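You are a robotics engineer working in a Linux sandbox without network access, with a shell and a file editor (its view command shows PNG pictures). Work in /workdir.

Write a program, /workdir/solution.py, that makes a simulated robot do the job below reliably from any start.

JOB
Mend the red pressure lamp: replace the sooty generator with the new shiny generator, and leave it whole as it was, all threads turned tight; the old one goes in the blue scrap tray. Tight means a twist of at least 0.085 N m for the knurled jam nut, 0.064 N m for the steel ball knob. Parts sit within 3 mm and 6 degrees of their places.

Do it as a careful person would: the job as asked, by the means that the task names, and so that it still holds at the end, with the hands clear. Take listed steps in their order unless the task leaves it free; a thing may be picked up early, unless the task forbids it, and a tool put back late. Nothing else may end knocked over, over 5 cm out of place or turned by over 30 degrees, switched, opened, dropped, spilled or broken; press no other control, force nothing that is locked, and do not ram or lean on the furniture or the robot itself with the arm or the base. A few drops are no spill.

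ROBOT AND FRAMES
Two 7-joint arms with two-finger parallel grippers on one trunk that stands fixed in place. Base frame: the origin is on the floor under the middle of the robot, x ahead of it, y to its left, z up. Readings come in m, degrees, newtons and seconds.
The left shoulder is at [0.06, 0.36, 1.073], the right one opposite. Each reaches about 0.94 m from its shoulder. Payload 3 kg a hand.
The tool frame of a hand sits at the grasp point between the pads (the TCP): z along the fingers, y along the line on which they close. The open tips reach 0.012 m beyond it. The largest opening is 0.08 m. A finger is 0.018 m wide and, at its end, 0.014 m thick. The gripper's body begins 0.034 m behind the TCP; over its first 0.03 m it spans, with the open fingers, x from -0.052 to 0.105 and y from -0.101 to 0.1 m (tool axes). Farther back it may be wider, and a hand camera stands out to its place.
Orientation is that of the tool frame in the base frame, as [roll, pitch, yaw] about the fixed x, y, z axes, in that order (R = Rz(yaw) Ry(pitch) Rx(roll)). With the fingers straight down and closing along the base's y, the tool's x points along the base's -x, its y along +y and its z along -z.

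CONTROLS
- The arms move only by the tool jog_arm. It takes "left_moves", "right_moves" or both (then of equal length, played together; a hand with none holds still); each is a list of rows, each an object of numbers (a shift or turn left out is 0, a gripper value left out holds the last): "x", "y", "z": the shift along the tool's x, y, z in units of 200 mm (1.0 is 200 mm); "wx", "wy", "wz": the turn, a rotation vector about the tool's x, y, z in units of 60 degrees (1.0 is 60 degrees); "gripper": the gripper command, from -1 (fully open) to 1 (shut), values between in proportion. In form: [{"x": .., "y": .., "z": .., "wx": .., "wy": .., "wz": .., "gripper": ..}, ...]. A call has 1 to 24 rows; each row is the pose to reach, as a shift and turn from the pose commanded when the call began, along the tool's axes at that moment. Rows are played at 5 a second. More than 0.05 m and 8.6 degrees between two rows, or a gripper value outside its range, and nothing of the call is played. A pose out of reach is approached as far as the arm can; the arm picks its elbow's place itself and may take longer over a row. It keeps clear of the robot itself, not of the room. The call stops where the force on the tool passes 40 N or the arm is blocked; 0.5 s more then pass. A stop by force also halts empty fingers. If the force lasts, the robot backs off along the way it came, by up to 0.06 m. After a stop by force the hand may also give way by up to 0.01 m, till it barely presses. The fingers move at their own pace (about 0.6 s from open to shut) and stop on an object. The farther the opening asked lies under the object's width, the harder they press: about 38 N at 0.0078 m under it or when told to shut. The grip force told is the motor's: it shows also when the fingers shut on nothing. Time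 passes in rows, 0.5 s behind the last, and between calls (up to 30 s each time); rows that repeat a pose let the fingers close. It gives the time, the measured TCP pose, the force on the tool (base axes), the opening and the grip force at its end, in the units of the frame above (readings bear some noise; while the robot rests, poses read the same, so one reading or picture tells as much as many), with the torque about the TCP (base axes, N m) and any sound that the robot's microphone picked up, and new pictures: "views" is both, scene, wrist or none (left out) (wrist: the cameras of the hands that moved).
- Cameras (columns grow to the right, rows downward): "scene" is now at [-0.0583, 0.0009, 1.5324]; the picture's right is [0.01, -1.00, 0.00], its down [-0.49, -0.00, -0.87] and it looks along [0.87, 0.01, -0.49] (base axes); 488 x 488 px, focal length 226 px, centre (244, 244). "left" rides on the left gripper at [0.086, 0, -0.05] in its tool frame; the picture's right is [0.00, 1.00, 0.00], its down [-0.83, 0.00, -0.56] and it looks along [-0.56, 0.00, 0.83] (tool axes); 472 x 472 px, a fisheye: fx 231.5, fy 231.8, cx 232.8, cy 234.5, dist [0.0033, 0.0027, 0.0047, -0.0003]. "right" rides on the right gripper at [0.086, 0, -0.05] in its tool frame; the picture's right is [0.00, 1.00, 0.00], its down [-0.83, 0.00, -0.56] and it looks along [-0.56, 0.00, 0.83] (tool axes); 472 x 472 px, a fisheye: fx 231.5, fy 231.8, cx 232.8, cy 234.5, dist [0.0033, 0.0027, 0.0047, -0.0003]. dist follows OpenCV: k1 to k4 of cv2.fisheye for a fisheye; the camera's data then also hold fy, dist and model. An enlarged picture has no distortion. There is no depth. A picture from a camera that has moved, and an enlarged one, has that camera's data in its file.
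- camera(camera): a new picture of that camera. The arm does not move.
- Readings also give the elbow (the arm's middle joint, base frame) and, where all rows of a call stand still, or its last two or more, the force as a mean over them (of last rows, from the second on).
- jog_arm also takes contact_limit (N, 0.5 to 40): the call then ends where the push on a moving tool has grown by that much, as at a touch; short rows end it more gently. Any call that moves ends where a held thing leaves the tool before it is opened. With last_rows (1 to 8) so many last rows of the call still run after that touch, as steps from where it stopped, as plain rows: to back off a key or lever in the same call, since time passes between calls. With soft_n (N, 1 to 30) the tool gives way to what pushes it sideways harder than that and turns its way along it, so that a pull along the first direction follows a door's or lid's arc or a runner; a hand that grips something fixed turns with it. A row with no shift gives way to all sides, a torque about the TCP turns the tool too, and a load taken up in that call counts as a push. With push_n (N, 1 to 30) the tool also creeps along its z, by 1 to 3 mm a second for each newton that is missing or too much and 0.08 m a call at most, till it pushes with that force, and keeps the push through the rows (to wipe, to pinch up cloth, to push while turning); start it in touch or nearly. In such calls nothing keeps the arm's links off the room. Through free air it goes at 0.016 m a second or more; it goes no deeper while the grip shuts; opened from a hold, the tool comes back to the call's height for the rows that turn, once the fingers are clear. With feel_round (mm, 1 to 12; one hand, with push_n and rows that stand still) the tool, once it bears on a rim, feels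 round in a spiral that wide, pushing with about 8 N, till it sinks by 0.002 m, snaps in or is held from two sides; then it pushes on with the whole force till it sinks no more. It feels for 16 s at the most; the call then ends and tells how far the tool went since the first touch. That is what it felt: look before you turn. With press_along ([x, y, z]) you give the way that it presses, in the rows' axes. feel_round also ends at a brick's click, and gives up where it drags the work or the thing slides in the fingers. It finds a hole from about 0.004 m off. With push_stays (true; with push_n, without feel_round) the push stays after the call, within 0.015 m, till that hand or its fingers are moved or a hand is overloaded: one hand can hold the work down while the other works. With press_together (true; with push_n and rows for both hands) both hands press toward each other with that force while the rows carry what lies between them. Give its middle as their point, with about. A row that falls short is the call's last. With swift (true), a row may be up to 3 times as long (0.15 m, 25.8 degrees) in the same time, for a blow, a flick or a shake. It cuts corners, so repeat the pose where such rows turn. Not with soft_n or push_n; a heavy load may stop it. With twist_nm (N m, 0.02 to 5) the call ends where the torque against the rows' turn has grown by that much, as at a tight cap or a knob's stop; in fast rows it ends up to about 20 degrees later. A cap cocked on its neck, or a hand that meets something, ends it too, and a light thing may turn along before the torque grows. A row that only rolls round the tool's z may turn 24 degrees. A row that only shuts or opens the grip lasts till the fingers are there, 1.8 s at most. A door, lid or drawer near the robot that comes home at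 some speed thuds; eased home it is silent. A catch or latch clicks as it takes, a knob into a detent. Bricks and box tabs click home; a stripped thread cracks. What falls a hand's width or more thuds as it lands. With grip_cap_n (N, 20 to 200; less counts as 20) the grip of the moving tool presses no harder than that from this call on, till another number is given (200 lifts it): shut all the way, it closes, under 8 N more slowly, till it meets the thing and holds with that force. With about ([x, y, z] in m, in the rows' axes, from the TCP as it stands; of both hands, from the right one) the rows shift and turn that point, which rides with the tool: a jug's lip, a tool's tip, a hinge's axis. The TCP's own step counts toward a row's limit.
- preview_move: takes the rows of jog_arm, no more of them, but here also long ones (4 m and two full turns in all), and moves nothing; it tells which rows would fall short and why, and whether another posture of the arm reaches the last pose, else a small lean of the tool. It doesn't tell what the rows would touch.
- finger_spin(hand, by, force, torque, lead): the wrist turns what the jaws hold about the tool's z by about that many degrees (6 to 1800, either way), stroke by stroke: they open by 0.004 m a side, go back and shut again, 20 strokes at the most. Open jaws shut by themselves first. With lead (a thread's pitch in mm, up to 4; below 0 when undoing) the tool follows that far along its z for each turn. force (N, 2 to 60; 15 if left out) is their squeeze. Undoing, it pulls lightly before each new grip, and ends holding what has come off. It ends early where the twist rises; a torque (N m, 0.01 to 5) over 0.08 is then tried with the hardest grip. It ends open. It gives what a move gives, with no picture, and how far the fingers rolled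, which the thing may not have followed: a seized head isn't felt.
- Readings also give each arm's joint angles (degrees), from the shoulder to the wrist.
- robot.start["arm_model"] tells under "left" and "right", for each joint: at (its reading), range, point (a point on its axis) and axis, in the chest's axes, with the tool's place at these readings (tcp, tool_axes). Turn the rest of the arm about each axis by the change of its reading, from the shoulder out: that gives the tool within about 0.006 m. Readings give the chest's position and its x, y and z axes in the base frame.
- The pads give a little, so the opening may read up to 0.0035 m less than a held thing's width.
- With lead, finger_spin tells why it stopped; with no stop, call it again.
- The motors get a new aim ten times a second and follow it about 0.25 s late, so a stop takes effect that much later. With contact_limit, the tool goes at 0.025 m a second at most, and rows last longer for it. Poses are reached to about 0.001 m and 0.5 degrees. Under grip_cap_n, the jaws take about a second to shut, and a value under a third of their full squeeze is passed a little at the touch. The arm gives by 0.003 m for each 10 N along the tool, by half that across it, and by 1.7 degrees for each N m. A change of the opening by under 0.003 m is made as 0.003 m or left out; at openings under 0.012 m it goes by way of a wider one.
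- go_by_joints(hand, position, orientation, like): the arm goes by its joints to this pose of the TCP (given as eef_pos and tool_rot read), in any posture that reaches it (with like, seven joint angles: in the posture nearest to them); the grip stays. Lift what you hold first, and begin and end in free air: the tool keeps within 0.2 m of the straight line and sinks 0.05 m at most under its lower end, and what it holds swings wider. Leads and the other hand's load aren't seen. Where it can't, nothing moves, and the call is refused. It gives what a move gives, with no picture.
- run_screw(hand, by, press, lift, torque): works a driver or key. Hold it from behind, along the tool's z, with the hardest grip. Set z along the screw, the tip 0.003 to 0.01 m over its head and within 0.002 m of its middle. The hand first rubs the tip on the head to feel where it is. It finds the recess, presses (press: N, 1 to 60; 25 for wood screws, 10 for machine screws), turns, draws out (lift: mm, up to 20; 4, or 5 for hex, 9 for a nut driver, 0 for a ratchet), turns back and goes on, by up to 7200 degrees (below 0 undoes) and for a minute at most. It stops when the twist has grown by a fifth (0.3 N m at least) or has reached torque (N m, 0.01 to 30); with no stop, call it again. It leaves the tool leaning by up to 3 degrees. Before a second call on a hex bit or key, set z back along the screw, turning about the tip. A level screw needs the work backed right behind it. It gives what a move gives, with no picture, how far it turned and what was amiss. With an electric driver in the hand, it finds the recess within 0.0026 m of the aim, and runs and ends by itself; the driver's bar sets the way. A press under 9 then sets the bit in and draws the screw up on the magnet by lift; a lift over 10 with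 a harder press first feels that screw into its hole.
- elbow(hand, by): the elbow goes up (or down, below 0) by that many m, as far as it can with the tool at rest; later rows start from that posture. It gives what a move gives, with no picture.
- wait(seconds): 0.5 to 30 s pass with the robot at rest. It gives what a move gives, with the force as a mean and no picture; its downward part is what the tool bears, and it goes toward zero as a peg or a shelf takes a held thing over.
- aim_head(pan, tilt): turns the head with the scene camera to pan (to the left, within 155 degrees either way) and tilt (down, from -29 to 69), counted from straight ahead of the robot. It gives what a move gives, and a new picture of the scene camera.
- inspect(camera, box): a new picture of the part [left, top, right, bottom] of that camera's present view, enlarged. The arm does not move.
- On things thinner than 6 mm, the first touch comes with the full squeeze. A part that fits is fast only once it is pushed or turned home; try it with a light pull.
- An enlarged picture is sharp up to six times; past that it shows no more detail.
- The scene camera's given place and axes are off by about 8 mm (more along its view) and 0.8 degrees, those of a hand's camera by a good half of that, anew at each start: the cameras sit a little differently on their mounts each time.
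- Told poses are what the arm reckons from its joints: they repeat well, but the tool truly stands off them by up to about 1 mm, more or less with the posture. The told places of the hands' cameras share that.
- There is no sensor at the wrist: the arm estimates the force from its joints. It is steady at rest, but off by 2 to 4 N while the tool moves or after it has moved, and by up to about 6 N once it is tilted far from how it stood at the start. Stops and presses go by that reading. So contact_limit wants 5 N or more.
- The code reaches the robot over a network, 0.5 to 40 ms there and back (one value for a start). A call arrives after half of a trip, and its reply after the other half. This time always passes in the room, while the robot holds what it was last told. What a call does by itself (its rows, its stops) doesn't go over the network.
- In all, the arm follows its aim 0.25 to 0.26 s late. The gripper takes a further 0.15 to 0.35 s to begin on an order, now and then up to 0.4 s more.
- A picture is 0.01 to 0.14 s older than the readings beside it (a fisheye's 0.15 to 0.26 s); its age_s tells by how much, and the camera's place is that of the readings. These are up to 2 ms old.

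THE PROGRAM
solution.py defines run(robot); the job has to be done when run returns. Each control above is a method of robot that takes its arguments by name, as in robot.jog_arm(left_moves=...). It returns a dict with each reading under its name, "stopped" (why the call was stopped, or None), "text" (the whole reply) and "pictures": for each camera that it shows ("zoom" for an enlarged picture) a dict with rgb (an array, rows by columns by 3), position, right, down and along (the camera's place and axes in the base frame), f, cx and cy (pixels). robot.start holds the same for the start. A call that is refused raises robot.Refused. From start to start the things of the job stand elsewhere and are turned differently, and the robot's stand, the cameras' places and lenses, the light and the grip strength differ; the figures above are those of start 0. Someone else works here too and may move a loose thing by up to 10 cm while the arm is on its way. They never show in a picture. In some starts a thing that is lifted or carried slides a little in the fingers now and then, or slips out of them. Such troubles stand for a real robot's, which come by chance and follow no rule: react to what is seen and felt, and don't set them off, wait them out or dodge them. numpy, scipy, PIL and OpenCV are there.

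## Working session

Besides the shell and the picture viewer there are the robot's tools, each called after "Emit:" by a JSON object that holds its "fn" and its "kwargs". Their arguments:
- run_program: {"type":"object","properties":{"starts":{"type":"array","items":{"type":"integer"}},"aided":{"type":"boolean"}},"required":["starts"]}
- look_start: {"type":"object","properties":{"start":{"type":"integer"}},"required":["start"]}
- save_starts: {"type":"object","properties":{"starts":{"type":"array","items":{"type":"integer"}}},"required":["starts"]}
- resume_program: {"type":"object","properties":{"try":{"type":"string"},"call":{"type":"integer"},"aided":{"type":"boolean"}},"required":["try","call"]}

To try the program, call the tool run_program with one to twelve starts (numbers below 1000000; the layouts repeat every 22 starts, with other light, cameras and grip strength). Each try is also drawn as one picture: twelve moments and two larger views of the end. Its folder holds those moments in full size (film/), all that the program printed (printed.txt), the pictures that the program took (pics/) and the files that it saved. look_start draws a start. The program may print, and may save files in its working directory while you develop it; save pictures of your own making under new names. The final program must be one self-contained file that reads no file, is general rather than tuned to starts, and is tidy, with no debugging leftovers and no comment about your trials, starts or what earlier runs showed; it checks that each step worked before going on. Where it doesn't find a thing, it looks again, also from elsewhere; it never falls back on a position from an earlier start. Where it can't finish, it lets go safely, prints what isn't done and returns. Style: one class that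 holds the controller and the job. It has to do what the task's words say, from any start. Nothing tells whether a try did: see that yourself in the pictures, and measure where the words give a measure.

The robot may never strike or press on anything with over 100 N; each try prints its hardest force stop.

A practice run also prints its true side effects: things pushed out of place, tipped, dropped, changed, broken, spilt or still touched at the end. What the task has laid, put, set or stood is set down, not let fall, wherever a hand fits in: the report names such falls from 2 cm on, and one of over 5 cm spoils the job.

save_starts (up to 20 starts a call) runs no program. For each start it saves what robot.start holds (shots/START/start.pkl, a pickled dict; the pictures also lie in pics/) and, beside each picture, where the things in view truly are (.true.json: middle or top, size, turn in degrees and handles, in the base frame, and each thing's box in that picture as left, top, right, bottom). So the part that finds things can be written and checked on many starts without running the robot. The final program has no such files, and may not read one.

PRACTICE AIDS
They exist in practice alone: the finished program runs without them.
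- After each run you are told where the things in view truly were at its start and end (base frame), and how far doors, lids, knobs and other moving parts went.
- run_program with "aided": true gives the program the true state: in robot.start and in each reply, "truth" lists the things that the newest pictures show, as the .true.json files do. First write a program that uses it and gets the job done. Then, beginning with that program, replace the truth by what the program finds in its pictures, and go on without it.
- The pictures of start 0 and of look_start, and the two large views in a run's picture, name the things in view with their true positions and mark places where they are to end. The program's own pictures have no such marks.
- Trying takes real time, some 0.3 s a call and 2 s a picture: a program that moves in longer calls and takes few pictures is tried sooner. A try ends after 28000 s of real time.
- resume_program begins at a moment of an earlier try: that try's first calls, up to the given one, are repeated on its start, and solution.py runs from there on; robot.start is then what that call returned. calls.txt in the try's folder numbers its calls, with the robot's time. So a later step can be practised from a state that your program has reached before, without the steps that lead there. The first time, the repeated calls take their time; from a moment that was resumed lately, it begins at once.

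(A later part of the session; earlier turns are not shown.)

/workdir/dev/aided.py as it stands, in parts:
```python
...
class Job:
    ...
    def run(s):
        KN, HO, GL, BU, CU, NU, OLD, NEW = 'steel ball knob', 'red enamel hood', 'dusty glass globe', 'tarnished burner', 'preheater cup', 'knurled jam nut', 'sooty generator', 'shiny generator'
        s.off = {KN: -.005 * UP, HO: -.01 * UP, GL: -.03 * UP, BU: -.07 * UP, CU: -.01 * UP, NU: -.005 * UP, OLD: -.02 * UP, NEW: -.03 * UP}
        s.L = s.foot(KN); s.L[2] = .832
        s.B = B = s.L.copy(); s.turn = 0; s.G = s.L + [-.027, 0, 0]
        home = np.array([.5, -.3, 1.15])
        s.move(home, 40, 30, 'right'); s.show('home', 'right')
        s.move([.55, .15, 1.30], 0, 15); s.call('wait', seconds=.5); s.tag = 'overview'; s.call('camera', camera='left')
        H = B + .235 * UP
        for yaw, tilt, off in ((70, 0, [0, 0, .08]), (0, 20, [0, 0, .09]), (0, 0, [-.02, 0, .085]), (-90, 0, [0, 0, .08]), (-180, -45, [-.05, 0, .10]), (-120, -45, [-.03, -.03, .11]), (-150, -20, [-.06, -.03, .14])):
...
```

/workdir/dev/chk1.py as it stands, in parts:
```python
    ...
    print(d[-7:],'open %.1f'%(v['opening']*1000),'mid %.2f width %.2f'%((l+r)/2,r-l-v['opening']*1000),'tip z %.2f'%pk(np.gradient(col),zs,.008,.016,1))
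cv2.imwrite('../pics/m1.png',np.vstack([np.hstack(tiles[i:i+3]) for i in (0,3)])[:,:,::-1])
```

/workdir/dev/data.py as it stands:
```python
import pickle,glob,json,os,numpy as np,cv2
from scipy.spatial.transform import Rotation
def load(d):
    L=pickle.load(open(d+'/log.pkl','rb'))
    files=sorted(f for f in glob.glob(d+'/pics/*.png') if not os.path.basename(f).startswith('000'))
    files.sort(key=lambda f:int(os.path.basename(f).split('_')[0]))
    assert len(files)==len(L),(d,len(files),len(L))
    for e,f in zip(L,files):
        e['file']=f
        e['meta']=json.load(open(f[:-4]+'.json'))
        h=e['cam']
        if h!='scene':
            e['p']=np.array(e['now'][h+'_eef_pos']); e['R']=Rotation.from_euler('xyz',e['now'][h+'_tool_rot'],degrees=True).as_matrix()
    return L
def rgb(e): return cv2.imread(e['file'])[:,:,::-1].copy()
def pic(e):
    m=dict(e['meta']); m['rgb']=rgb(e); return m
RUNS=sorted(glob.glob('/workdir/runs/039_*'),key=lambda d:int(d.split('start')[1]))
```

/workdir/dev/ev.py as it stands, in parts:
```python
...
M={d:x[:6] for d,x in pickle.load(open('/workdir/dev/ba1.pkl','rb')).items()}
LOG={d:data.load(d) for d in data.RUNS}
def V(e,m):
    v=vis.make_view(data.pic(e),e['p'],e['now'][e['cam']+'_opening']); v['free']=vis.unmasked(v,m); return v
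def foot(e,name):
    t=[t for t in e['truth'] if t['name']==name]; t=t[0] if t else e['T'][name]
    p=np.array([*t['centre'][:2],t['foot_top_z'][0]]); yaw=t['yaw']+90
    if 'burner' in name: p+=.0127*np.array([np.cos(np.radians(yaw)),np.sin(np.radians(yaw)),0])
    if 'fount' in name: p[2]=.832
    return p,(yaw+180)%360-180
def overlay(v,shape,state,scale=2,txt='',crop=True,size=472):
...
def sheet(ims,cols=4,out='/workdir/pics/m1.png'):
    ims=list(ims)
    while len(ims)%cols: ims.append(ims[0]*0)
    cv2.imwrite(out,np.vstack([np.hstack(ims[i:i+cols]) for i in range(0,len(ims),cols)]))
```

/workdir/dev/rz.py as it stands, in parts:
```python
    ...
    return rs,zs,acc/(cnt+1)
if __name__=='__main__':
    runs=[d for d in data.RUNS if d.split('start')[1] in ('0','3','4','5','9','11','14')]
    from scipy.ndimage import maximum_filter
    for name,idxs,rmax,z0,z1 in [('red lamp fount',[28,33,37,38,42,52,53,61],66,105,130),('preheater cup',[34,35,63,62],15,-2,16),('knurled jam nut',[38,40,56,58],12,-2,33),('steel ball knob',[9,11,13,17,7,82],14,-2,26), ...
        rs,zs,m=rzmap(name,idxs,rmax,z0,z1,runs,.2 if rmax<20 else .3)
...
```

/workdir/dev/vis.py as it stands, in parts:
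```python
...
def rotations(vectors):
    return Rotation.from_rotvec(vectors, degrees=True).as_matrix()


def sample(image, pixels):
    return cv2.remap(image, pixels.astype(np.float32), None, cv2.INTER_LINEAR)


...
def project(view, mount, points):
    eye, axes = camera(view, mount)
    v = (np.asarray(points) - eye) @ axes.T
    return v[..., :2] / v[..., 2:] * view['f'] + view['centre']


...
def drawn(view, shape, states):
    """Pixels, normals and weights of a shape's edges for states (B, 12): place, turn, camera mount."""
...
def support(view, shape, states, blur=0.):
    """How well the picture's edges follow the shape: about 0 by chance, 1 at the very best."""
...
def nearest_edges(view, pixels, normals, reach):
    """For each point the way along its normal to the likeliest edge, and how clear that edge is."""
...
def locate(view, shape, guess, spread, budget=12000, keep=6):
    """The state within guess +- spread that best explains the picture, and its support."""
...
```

```bash
cd /workdir/dev; cat > shapes.py <<'E'
SHAPES = {
    'hood': dict(rings=[(65.45, 9), (28.9, 48.2)], solids=[(0, 0, 28.9, 46, 48.2)]),
    'knob': dict(rings=[(9.4, 22.5), (11.8, 19), (12.2, 1)], walls=[(12.2, 2, 18)], solids=[(0, 0, 12, 0, 19), (0, 0, 9.4, 19, 22.5)]),
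    'globe': dict(rings=[(46.6, 99), (48.7, 99.5), (46.6, 1.4), (48.7, 1.7)]),
    'gallery': dict(rings=[(51.4, 120.7), (49.6, 114.4), (59.5, 113.8), (36.4, 115.6)]),
    'socket': dict(rings=[(8.5, 123), (6, 123)]),
    'stub': dict(rings=[(6, 126), (3.5, 126)]),
    'cup': dict(rings=[(12.6, 13), (11.8, 13), (3.8, 12.2), (5, 12.2), (12.6, 0)], walls=[(12.6, 1, 12)], solids=[(0, 0, 12.6, 0, 12.2)]),
    'nut': dict(rings=[(9.5, 30), (3.7, 30), (10.3, 0)], walls=[(10.3, 2, 28)], solids=[(0, 0, 9.8, 0, 30)]),
    'generator': dict(rings=[(5, 12), (3, 0), (1.5, 82)], walls=[(3, 14, 74)], solids=[(0, 0, 3, 0, 76), (0, 0, 5, 10, 12)]),
    'block': dict(rings=[(6.2, 14)]),
}
E
cat > dims.py <<'E'
from ev import *
from shapes import SHAPES
import sys,copy
def fits(key,name,idxs,spread,runs=data.RUNS,shape=None,off=None):
    out=[]
    for d in runs:
        for i in idxs:
            if i>=len(LOG[d]): continue
            e=LOG[d][i]; v=V(e,M[d]); c,yaw=foot(e,name)
            if off is not None: c=off(c,yaw,d)
            g=np.r_[c,0,0,yaw,M[d]]; sp=np.r_[spread,np.zeros(12-len(spread))]
            st,s=vis.locate(v,shape or SHAPES[key],g,sp)
            out.append((d,i,v,g,st,s))
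    return out
def tune(key,F,fixz=False):
    sh=SHAPES[key]
    for kind in ('rings','walls'):
        for j,rz in enumerate(sh.get(kind,[])):
            x=np.array(rz,float); nfree=2 if kind=='rings' and not fixz else 1
            for reach in (3,2,1.5,1.5):
                A=[];b=[];w=[]
                for d,i,v,g,st,s in F:
                    def dr(x): return vis.drawn(v,{kind:[x],'solids':sh.get('solids',[])},st[None])
                    p,n,wt,_=dr(x); gap,cl=vis.nearest_edges(v,p[0],n[0],reach)
                    J=[]
                    for k in range(nfree):
                        y=x.copy(); y[k]+=1e-4; p2=dr(y)[0]
                        J.append(((p2-p)[0]*n[0]).sum(1)/1e-4 if p2.shape==p.shape else 0*gap)
                    A.append(np.array(J).T); b.append(gap); w.append(wt[0]*cl/(1+(gap/reach*1.5)**2)**2)
                A=np.vstack(A);b=np.concatenate(b);w=np.concatenate(w)
                x[:nfree]+=np.linalg.solve((A.T*w)@A+np.eye(nfree),(A.T*w)@b)
            sup=np.mean([vis.support(v,{kind:[x],'solids':sh.get('solids',[])},st[None])[0] for d,i,v,g,st,s in F])
            print('  ',key,kind,rz,'->',x,'support %.2f'%sup)
def report(F):
    for i in sorted({f[1] for f in F}):
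        G=[f for f in F if f[1]==i]; e=np.array([f[4]-f[3] for f in G])[:,:6]*[1000,1000,1000,1,1,1]; s=np.array([f[5] for f in G])
        print('  pic',i,LOG[G[0][0]][i]['tag'][:22].ljust(22),'mean',e.mean(0),'sd',e.std(0),'max %.1f'%np.abs(e[:,:3]).max(),'sup %.2f min %.2f'%(s.mean(),s.min()))
def tw(a): return np.array([np.cos(np.radians(a)),np.sin(np.radians(a)),0])
JOBS={'gallery':('red lamp fount',[28,33,37,42,52,61],None),'socket':('red lamp fount',[37,38,42,52,53,54],None),
 'stub':('red lamp fount',[52,53,54],lambda c,y,d:c-.027*tw(y)),
 'cup':('preheater cup',[34,35,37,42,52,63,62],None),'nut':('knurled jam nut',[38,40,56,58,61],None),'knob':('steel ball knob',[9,11,17,7,82,18,84],None),
 'globe':('dusty glass globe',[23,24,25,72,74,66],None),'hood':('red enamel hood',[20,77,21,79,9,3],None),'generator':('shiny generator',[51,53,54,61,62],None),
 'block':('red lamp fount',[27,31,32,72],lambda c,y,d:np.array([*LOG[d][1]['T']['steel ball knob']['centre'][:2],.832])+[.055,.16,0])}
if __name__=='__main__':
    for key in sys.argv[1:]:
        name,idxs,off=JOBS[key]
        F=fits(key,name,idxs,[.003,.003,0],off=off); print(key); report(F); tune(key,F)
        sheet([overlay(f[2],SHAPES[key],f[4],txt='%d %.2f'%(f[1],f[5]),size=310) for f in F if f[0].endswith('start3')],6,'/workdir/pics/o_%s.png'%key)
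E
time python dims.py gallery socket stub cup nut knob globe hood generator block
```

```text
gallery
  pic 28 lamp                   mean [ 0.37 -0.14  0.    0.    0.    0.  ] sd [0.53 0.54 0.   0.   0.   0.  ] max 1.3 sup 0.52 min 0.49
  pic 33 lamp                   mean [ 0.36 -0.2   0.    0.    0.    0.  ] sd [0.61 0.55 0.   0.   0.   0.  ] max 1.6 sup 0.77 min 0.69
  pic 37 lamp                   mean [ 0.64 -0.38  0.    0.    0.    0.  ] sd [0.45 0.74 0.   0.   0.   0.  ] max 2.0 sup 0.78 min 0.68
  pic 42 lamp                   mean [ 0.72 -0.23  0.    0.    0.    0.  ] sd [0.5  0.54 0.   0.   0.   0.  ] max 2.1 sup 0.78 min 0.72
  pic 52 lamp                   mean [ 0.04 -0.86  0.    0.    0.    0.  ] sd [0.41 0.58 0.   0.   0.   0.  ] max 2.2 sup 0.74 min 0.71
  pic 61 lamp                   mean [ 0.05 -0.21  0.    0.    0.    0.  ] sd [0.43 0.73 0.   0.   0.   0.  ] max 1.9 sup 0.79 min 0.75
   gallery rings (51.4, 120.7) -> [ 51.51 120.93] support 0.91
   gallery rings (49.6, 114.4) -> [ 49.72 114.53] support 0.83
   gallery rings (59.5, 113.8) -> [ 59.73 113.76] support 0.81
   gallery rings (36.4, 115.6) -> [ 36.67 115.71] support 0.41
socket
  pic 37 lamp                   mean [ 0.59 -0.15  0.    0.    0.    0.  ] sd [0.82 0.61 0.   0.   0.   0.  ] max 1.6 sup 0.94 min 0.92
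  pic 38 take knurled jam nut   mean [ 0.62 -0.54  0.    0.    0.    0.  ] sd [0.44 0.52 0.   0.   0.   0.  ] max 1.5 sup 0.96 min 0.95
  pic 42 lamp                   mean [ 0.16 -0.22  0.    0.    0.    0.  ] sd [0.7  0.95 0.   0.   0.   0.  ] max 1.6 sup 0.88 min 0.85
  pic 52 lamp                   mean [0.26 0.05 0.   0.   0.   0.  ] sd [0.33 0.57 0.   0.   0.   0.  ] max 1.1 sup 0.85 min 0.75
  pic 53 held shiny generator   mean [ 0.29 -0.16  0.    0.    0.    0.  ] sd [0.41 0.71 0.   0.   0.   0.  ] max 1.6 sup 0.87 min 0.82
  pic 54 held shiny generator   mean [ 0.22 -0.15  0.    0.    0.    0.  ] sd [0.4  0.65 0.   0.   0.   0.  ] max 1.8 sup 0.88 min 0.80
   socket rings (8.5, 123) -> [  8.48 122.88] support 0.91
   socket rings (6, 123) -> [  6.05 123.15] support 0.88
stub
  pic 52 lamp                   mean [ 0.32 -0.53  0.    0.    0.    0.  ] sd [0.43 0.42 0.   0.   0.   0.  ] max 1.7 sup 0.75 min 0.69
  pic 53 held shiny generator   mean [ 0.41 -0.44  0.    0.    0.    0.  ] sd [0.43 0.61 0.   0.   0.   0.  ] max 1.7 sup 0.74 min 0.66
  pic 54 held shiny generator   mean [ 0.34 -0.49  0.    0.    0.    0.  ] sd [0.46 0.41 0.   0.   0.   0.  ] max 1.6 sup 0.68 min 0.59
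   stub rings (6, 126) -> [  6.08 125.6 ] support 0.55
   stub rings (3.5, 126) -> [  3.17 126.71] support 0.97
cup
  pic 34 take preheater cup     mean [ 0.1  -0.21  0.    0.    0.    0.  ] sd [0.39 0.56 0.   0.   0.   0.  ] max 1.6 sup 0.48 min 0.44
  pic 35 held preheater cup     mean [ 0.27 -0.15  0.    0.    0.    0.  ] sd [0.7  0.84 0.   0.   0.   0.  ] max 1.8 sup 0.79 min 0.72
  pic 37 lamp                   mean [-0.43 -0.33  0.    0.    0.    0.  ] sd [0.57 0.64 0.   0.   0.   0.  ] max 1.7 sup 0.74 min 0.70
  pic 42 lamp                   mean [-0.26  0.08  0.    0.    0.    0.  ] sd [0.57 0.67 0.   0.   0.   0.  ] max 1.3 sup 0.77 min 0.71
  pic 52 lamp                   mean [ 0.21 -0.31  0.    0.    0.    0.  ] sd [0.59 0.58 0.   0.   0.   0.  ] max 1.7 sup 0.79 min 0.77
  pic 62 take preheater cup     mean [ 0.8 -0.   0.   0.   0.   0. ] sd [0.54 0.89 0.   0.   0.   0.  ] max 1.8 sup 0.41 min 0.27
  pic 63 held preheater cup     mean [ 0.09 -0.14  0.    0.    0.    0.  ] sd [0.7  0.68 0.   0.   0.   0.  ] max 1.5 sup 0.83 min 0.80
   cup rings (12.6, 13) -> [12.67 12.68] support 0.80
   cup rings (11.8, 13) -> [11.89 13.16] support 0.77
   cup rings (3.8, 12.2) -> [ 3.64 12.2 ] support 0.84
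   cup rings (5, 12.2) -> [ 5.05 12.2 ] support 0.59
   cup rings (12.6, 0) -> [12.83  1.12] support 0.55
   cup walls (12.6, 1, 12) -> [12.85  1.   12.  ] support 0.65
nut
  pic 38 take knurled jam nut   mean [-0.17 -0.19  0.    0.    0.    0.  ] sd [0.33 0.49 0.   0.   0.   0.  ] max 1.2 sup 0.70 min 0.65
  pic 40 held knurled jam nut   mean [-0.23 -0.01  0.    0.    0.    0.  ] sd [0.38 0.45 0.   0.   0.   0.  ] max 0.9 sup 0.81 min 0.75
  pic 56 take knurled jam nut   mean [-0.29  0.09  0.    0.    0.    0.  ] sd [0.49 0.53 0.   0.   0.   0.  ] max 1.1 sup 0.68 min 0.00
  pic 58 held knurled jam nut   mean [-0.21 -0.22  0.    0.    0.    0.  ] sd [0.54 0.6  0.   0.   0.   0.  ] max 1.7 sup 0.68 min -0.04
  pic 61 lamp                   mean [ 0.18 -0.24  0.    0.    0.    0.  ] sd [0.53 0.55 0.   0.   0.   0.  ] max 1.2 sup 0.67 min 0.58
   nut rings (9.5, 30) -> [ 9.41 29.81] support 0.75
   nut rings (3.7, 30) -> [ 3.64 29.85] support 0.78
   nut rings (10.3, 0) -> [10.5   1.23] support 0.57
   nut walls (10.3, 2, 28) -> [10.31  2.   28.  ] support 0.66Traceback (most recent call last):
  File "/workdir/dev/dims.py", line 47, in <module>
    F=fits(key,name,idxs,[.003,.003,0],off=off); print(key); report(F); tune(key,F)
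  File "/workdir/dev/dims.py", line 9, in fits
    e=LOG[d][i]; v=V(e,M[d]); c,yaw=foot(e,name)
                   ~^^^^^^^^
  File "/workdir/dev/ev.py", line 6, in V
    v=vis.make_view(data.pic(e),e['p'],e['now'][e['cam']+'_opening']); v['free']=vis.unmasked(v,m); return v
                                ~^^^^^
KeyError: 'p'

real	0m18.158s
user	0m17.234s
sys	0m0.946s
```

```bash
cd /workdir/dev; sed -i "s/            if i>=len(LOG\[d\]): continue/            if i>=len(LOG[d]) or LOG[d][i]['tag']!=LOG[data.RUNS[0]][i]['tag'] or (d.endswith('start1') and i in (56,57,58,59)): continue/" dims.py; time python dims.py knob globe hood generator block; cd ..; python - <<'E'
import cv2,numpy as np
ims=[cv2.imread('pics/o_%s.png'%k)[:310] for k in 'gallery cup knob globe hood generator'.split()]
cv2.imwrite('pics/m1.png',np.vstack(ims))
E
```

```text
knob
  pic 7 calib                  mean [-0.08  0.67  0.    0.    0.    0.  ] sd [0.24 0.74 0.   0.   0.   0.  ] max 1.8 sup 0.60 min 0.54
  pic 9 calib                  mean [-0.39 -0.47  0.    0.    0.    0.  ] sd [0.29 0.64 0.   0.   0.   0.  ] max 2.0 sup 0.73 min 0.61
  pic 11 calib                  mean [-0.27 -0.45  0.    0.    0.    0.  ] sd [0.39 0.44 0.   0.   0.   0.  ] max 1.3 sup 0.74 min 0.70
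  pic 17 take steel ball knob   mean [-0.92 -0.24  0.    0.    0.    0.  ] sd [0.37 0.59 0.   0.   0.   0.  ] max 1.5 sup 0.47 min 0.40
  pic 18 held steel ball knob   mean [-0.94 -0.36  0.    0.    0.    0.  ] sd [1.53 1.15 0.   0.   0.   0.  ] max 2.8 sup 0.22 min 0.13
  pic 82 take steel ball knob   mean [0.08 0.83 0.   0.   0.   0.  ] sd [0.41 0.71 0.   0.   0.   0.  ] max 1.9 sup 0.44 min 0.38
  pic 84 held steel ball knob   mean [-1.06  0.61  0.    0.    0.    0.  ] sd [0.76 1.07 0.   0.   0.   0.  ] max 2.2 sup 0.21 min 0.12
   knob rings (9.4, 22.5) -> [ 9.3  22.45] support 0.63
   knob rings (11.8, 19) -> [11.89 19.06] support 0.34
   knob rings (12.2, 1) -> [12.2  1.2] support 0.37
   knob walls (12.2, 2, 18) -> [12.24  2.   18.  ] support 0.60
globe
  pic 23 lamp                   mean [-0.02 -0.12  0.    0.    0.    0.  ] sd [0.43 0.53 0.   0.   0.   0.  ] max 1.3 sup 0.74 min 0.73
  pic 24 take dusty glass globe mean [-0.08 -0.19  0.    0.    0.    0.  ] sd [0.44 0.66 0.   0.   0.   0.  ] max 1.4 sup 0.82 min 0.79
  pic 25 held dusty glass globe mean [-0.14 -0.86  0.    0.    0.    0.  ] sd [0.63 1.12 0.   0.   0.   0.  ] max 2.5 sup 0.82 min 0.73
  pic 66 take tarnished burner  mean [-0.02 -0.34  0.    0.    0.    0.  ] sd [0.41 0.72 0.   0.   0.   0.  ] max 1.7 sup 0.70 min 0.66
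  pic 72 take dusty glass globe mean [ 0.03 -0.29  0.    0.    0.    0.  ] sd [0.47 0.85 0.   0.   0.   0.  ] max 2.1 sup 0.91 min 0.88
  pic 74 held dusty glass globe mean [-0.04 -0.03  0.    0.    0.    0.  ] sd [0.44 0.48 0.   0.   0.   0.  ] max 0.9 sup 0.82 min 0.79
   globe rings (46.6, 99) -> [46.52 98.99] support 0.93
   globe rings (48.7, 99.5) -> [48.75 99.64] support 0.96
   globe rings (46.6, 1.4) -> [46.6   1.55] support 0.67
   globe rings (48.7, 1.7) -> [48.85  1.8 ] support 0.68
hood
  pic 3 calib                  mean [ 0.07 -0.34  0.    0.    0.    0.  ] sd [0.4  0.55 0.   0.   0.   0.  ] max 1.5 sup 0.74 min 0.67
  pic 9 calib                  mean [-0.14 -0.32  0.    0.    0.    0.  ] sd [0.28 0.58 0.   0.   0.   0.  ] max 1.5 sup 0.77 min 0.71
  pic 20 take red enamel hood   mean [ 0.15 -0.36  0.    0.    0.    0.  ] sd [0.43 0.57 0.   0.   0.   0.  ] max 1.5 sup 0.84 min 0.65
  pic 21 held red enamel hood   mean [-0.07 -0.35  0.    0.    0.    0.  ] sd [0.32 0.58 0.   0.   0.   0.  ] max 1.2 sup 0.75 min 0.64
  pic 77 take red enamel hood   mean [-0.14 -0.4   0.    0.    0.    0.  ] sd [0.37 0.84 0.   0.   0.   0.  ] max 2.0 sup 0.89 min 0.83
  pic 79 held red enamel hood   mean [-0.04 -0.34  0.    0.    0.    0.  ] sd [0.38 0.45 0.   0.   0.   0.  ] max 1.4 sup 0.79 min 0.73
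   hood rings (65.45, 9) -> [65.46  8.88] support 0.91
   hood rings (28.9, 48.2) -> [29.01 48.42] support 0.70
generator
  pic 51 take shiny generator   mean [ 0.01 -0.08  0.    0.    0.    0.  ] sd [0.39 0.53 0.   0.   0.   0.  ] max 1.2 sup 0.58 min 0.52
  pic 53 held shiny generator   mean [0.15 0.3  0.   0.   0.   0.  ] sd [0.68 0.7  0.   0.   0.   0.  ] max 1.2 sup 0.57 min 0.43
  pic 54 held shiny generator   mean [-0.05 -0.03  0.    0.    0.    0.  ] sd [0.4  0.65 0.   0.   0.   0.  ] max 1.0 sup 0.57 min 0.39
  pic 61 lamp                   mean [ 1.74 -0.64  0.    0.    0.    0.  ] sd [0.82 1.24 0.   0.   0.   0.  ] max 2.5 sup 0.26 min 0.17
  pic 62 take preheater cup     mean [ 0.45 -0.35  0.    0.    0.    0.  ] sd [0.95 0.59 0.   0.   0.   0.  ] max 2.6 sup 0.44 min 0.29
   generator rings (5, 12) -> [ 5.1  11.99] support 0.32
   generator rings (3, 0) -> [ 2.67 -0.27] support 0.25
   generator rings (1.5, 82) -> [ 1.45 82.01] support 0.20
   generator walls (3, 14, 74) -> [ 2.96 14.   74.  ] support 0.75
block
  pic 27 block                  mean [ 0.09 -0.09  0.    0.    0.    0.  ] sd [0.3  0.56 0.   0.   0.   0.  ] max 1.2 sup 0.88 min 0.77
  pic 31 held tarnished burner  mean [-0.06 -0.16  0.    0.    0.    0.  ] sd [0.35 0.52 0.   0.   0.   0.  ] max 1.2 sup 0.97 min 0.96
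  pic 32 held tarnished burner  mean [ 0.06 -0.24  0.    0.    0.    0.  ] sd [0.36 0.54 0.   0.   0.   0.  ] max 1.3 sup 0.97 min 0.95
  pic 72 take dusty glass globe mean [ 0.2  -0.14  0.    0.    0.    0.  ] sd [0.2  0.49 0.   0.   0.   0.  ] max 1.0 sup 0.88 min 0.50
   block rings (6.2, 14) -> [ 6.33 14.07] support 0.94
real	0m18.910s
user	0m17.950s
sys	0m0.923s
```

View /workdir/pics/m1.png

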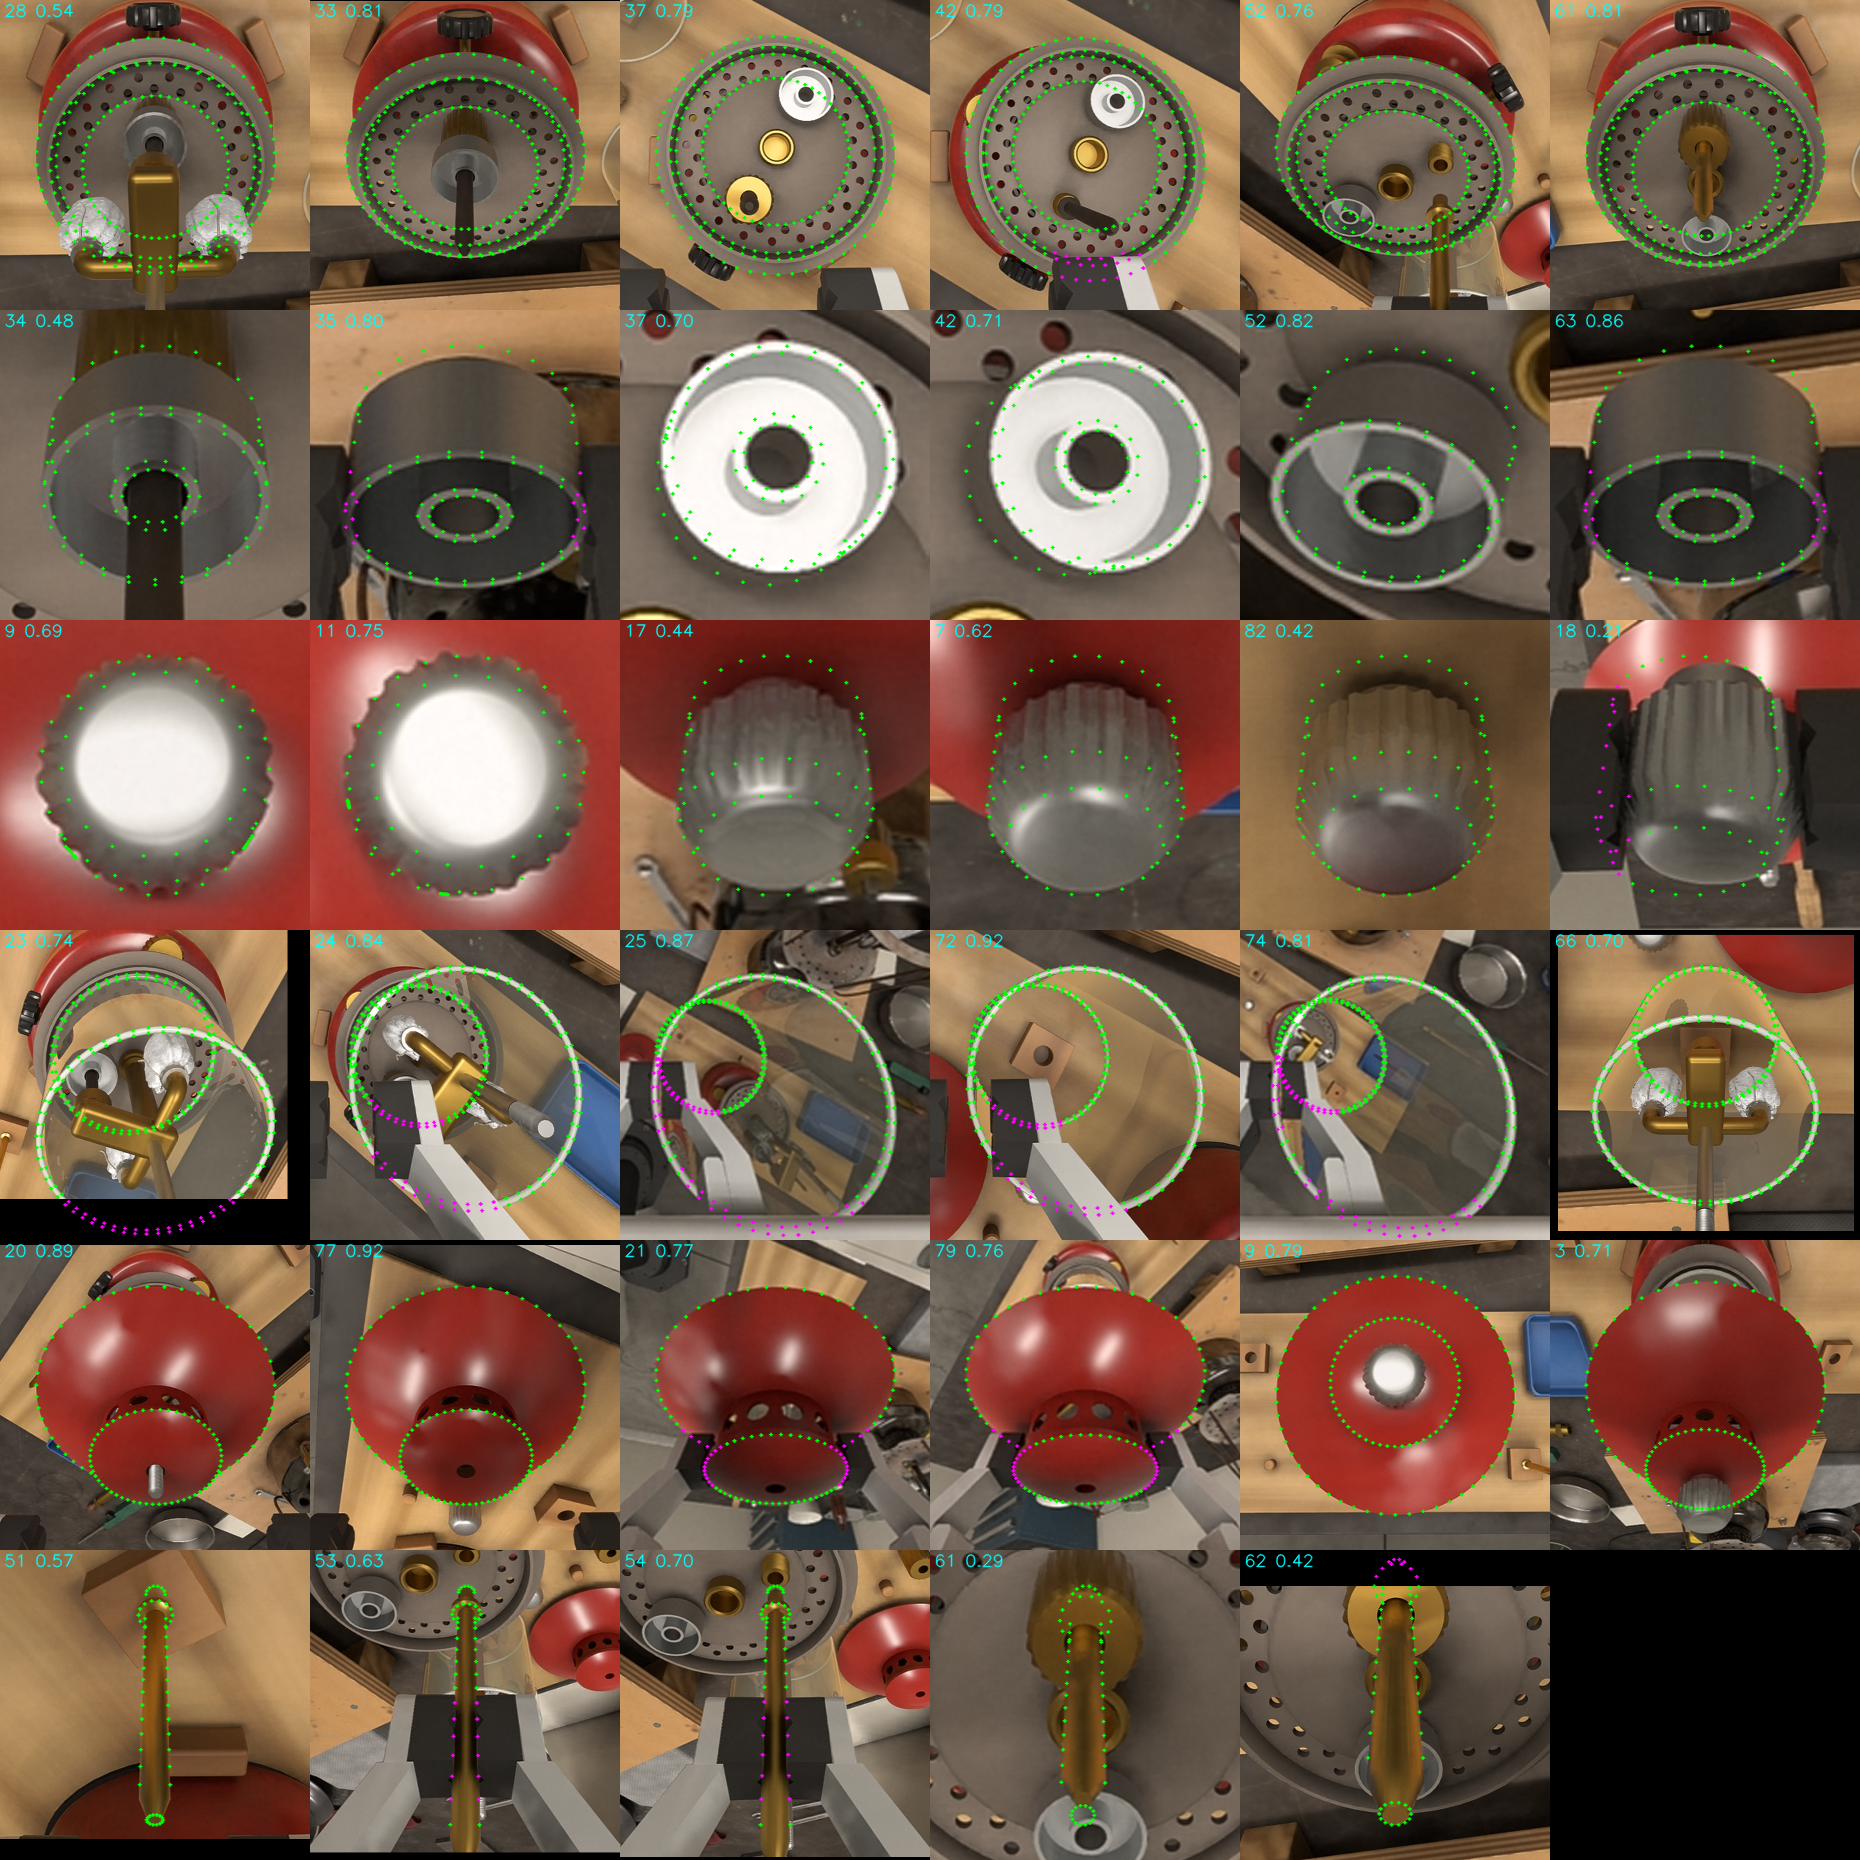

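```bash
cd /workdir/dev; cat > plane.py <<'E'
from ev import *
def plane(d,i,name,kind,val,a0,a1,b0,b1,k=7):
    e=LOG[d][i]; v=V(e,M[d]); c,yaw=foot(e,name); R=vis.rotations([0,0,yaw])
    A,B=np.meshgrid(np.arange(a0,a1,1/k),np.arange(b1,b0,-1/k))
    P={'z':np.dstack([B,A,0*A+val]),'x':np.dstack([0*A+val,A,B])}[kind]/1000@R.T+c
    im=vis.sample(v['rgb'],vis.project(v,M[d],P))[:,:,::-1].copy()
    for a in range(int(np.ceil(a0/10)*10),a1,10):
        cv2.line(im,(int((a-a0)*k),0),(int((a-a0)*k),8),(0,255,255)); cv2.putText(im,str(a),(int((a-a0)*k)+2,20),0,.4,(0,255,255))
    for b in range(int(np.ceil(b0/10)*10),b1,10):
        cv2.putText(im,str(b),(10,int((b1-b)*k)+4),0,.4,(0,255,255))
        for a in range(int(np.ceil(a0/10)*10),a1,10): cv2.circle(im,(int((a-a0)*k),int((b1-b)*k)),1,(0,255,0),-1)
    return im
if __name__=='__main__':
    d=data.RUNS[2]; B='tarnished burner'
    ims=[plane(d,29,B,'x',0,-40,40,0,165,6),plane(d,31,B,'x',0,-40,40,-15,150,6),plane(d,66,B,'x',0,-40,40,0,165,6),np.vstack([plane(d,31,B,'z',105,-40,40,-60,22,6),plane(d,29,B,'z',105,-40,40,-60,23,6)])]
    h=min(i.shape[0] for i in ims); cv2.imwrite('../pics/m1.png',np.hstack([i[:h] for i in ims]))
E
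python plane.py
```

```text
(no output)
```

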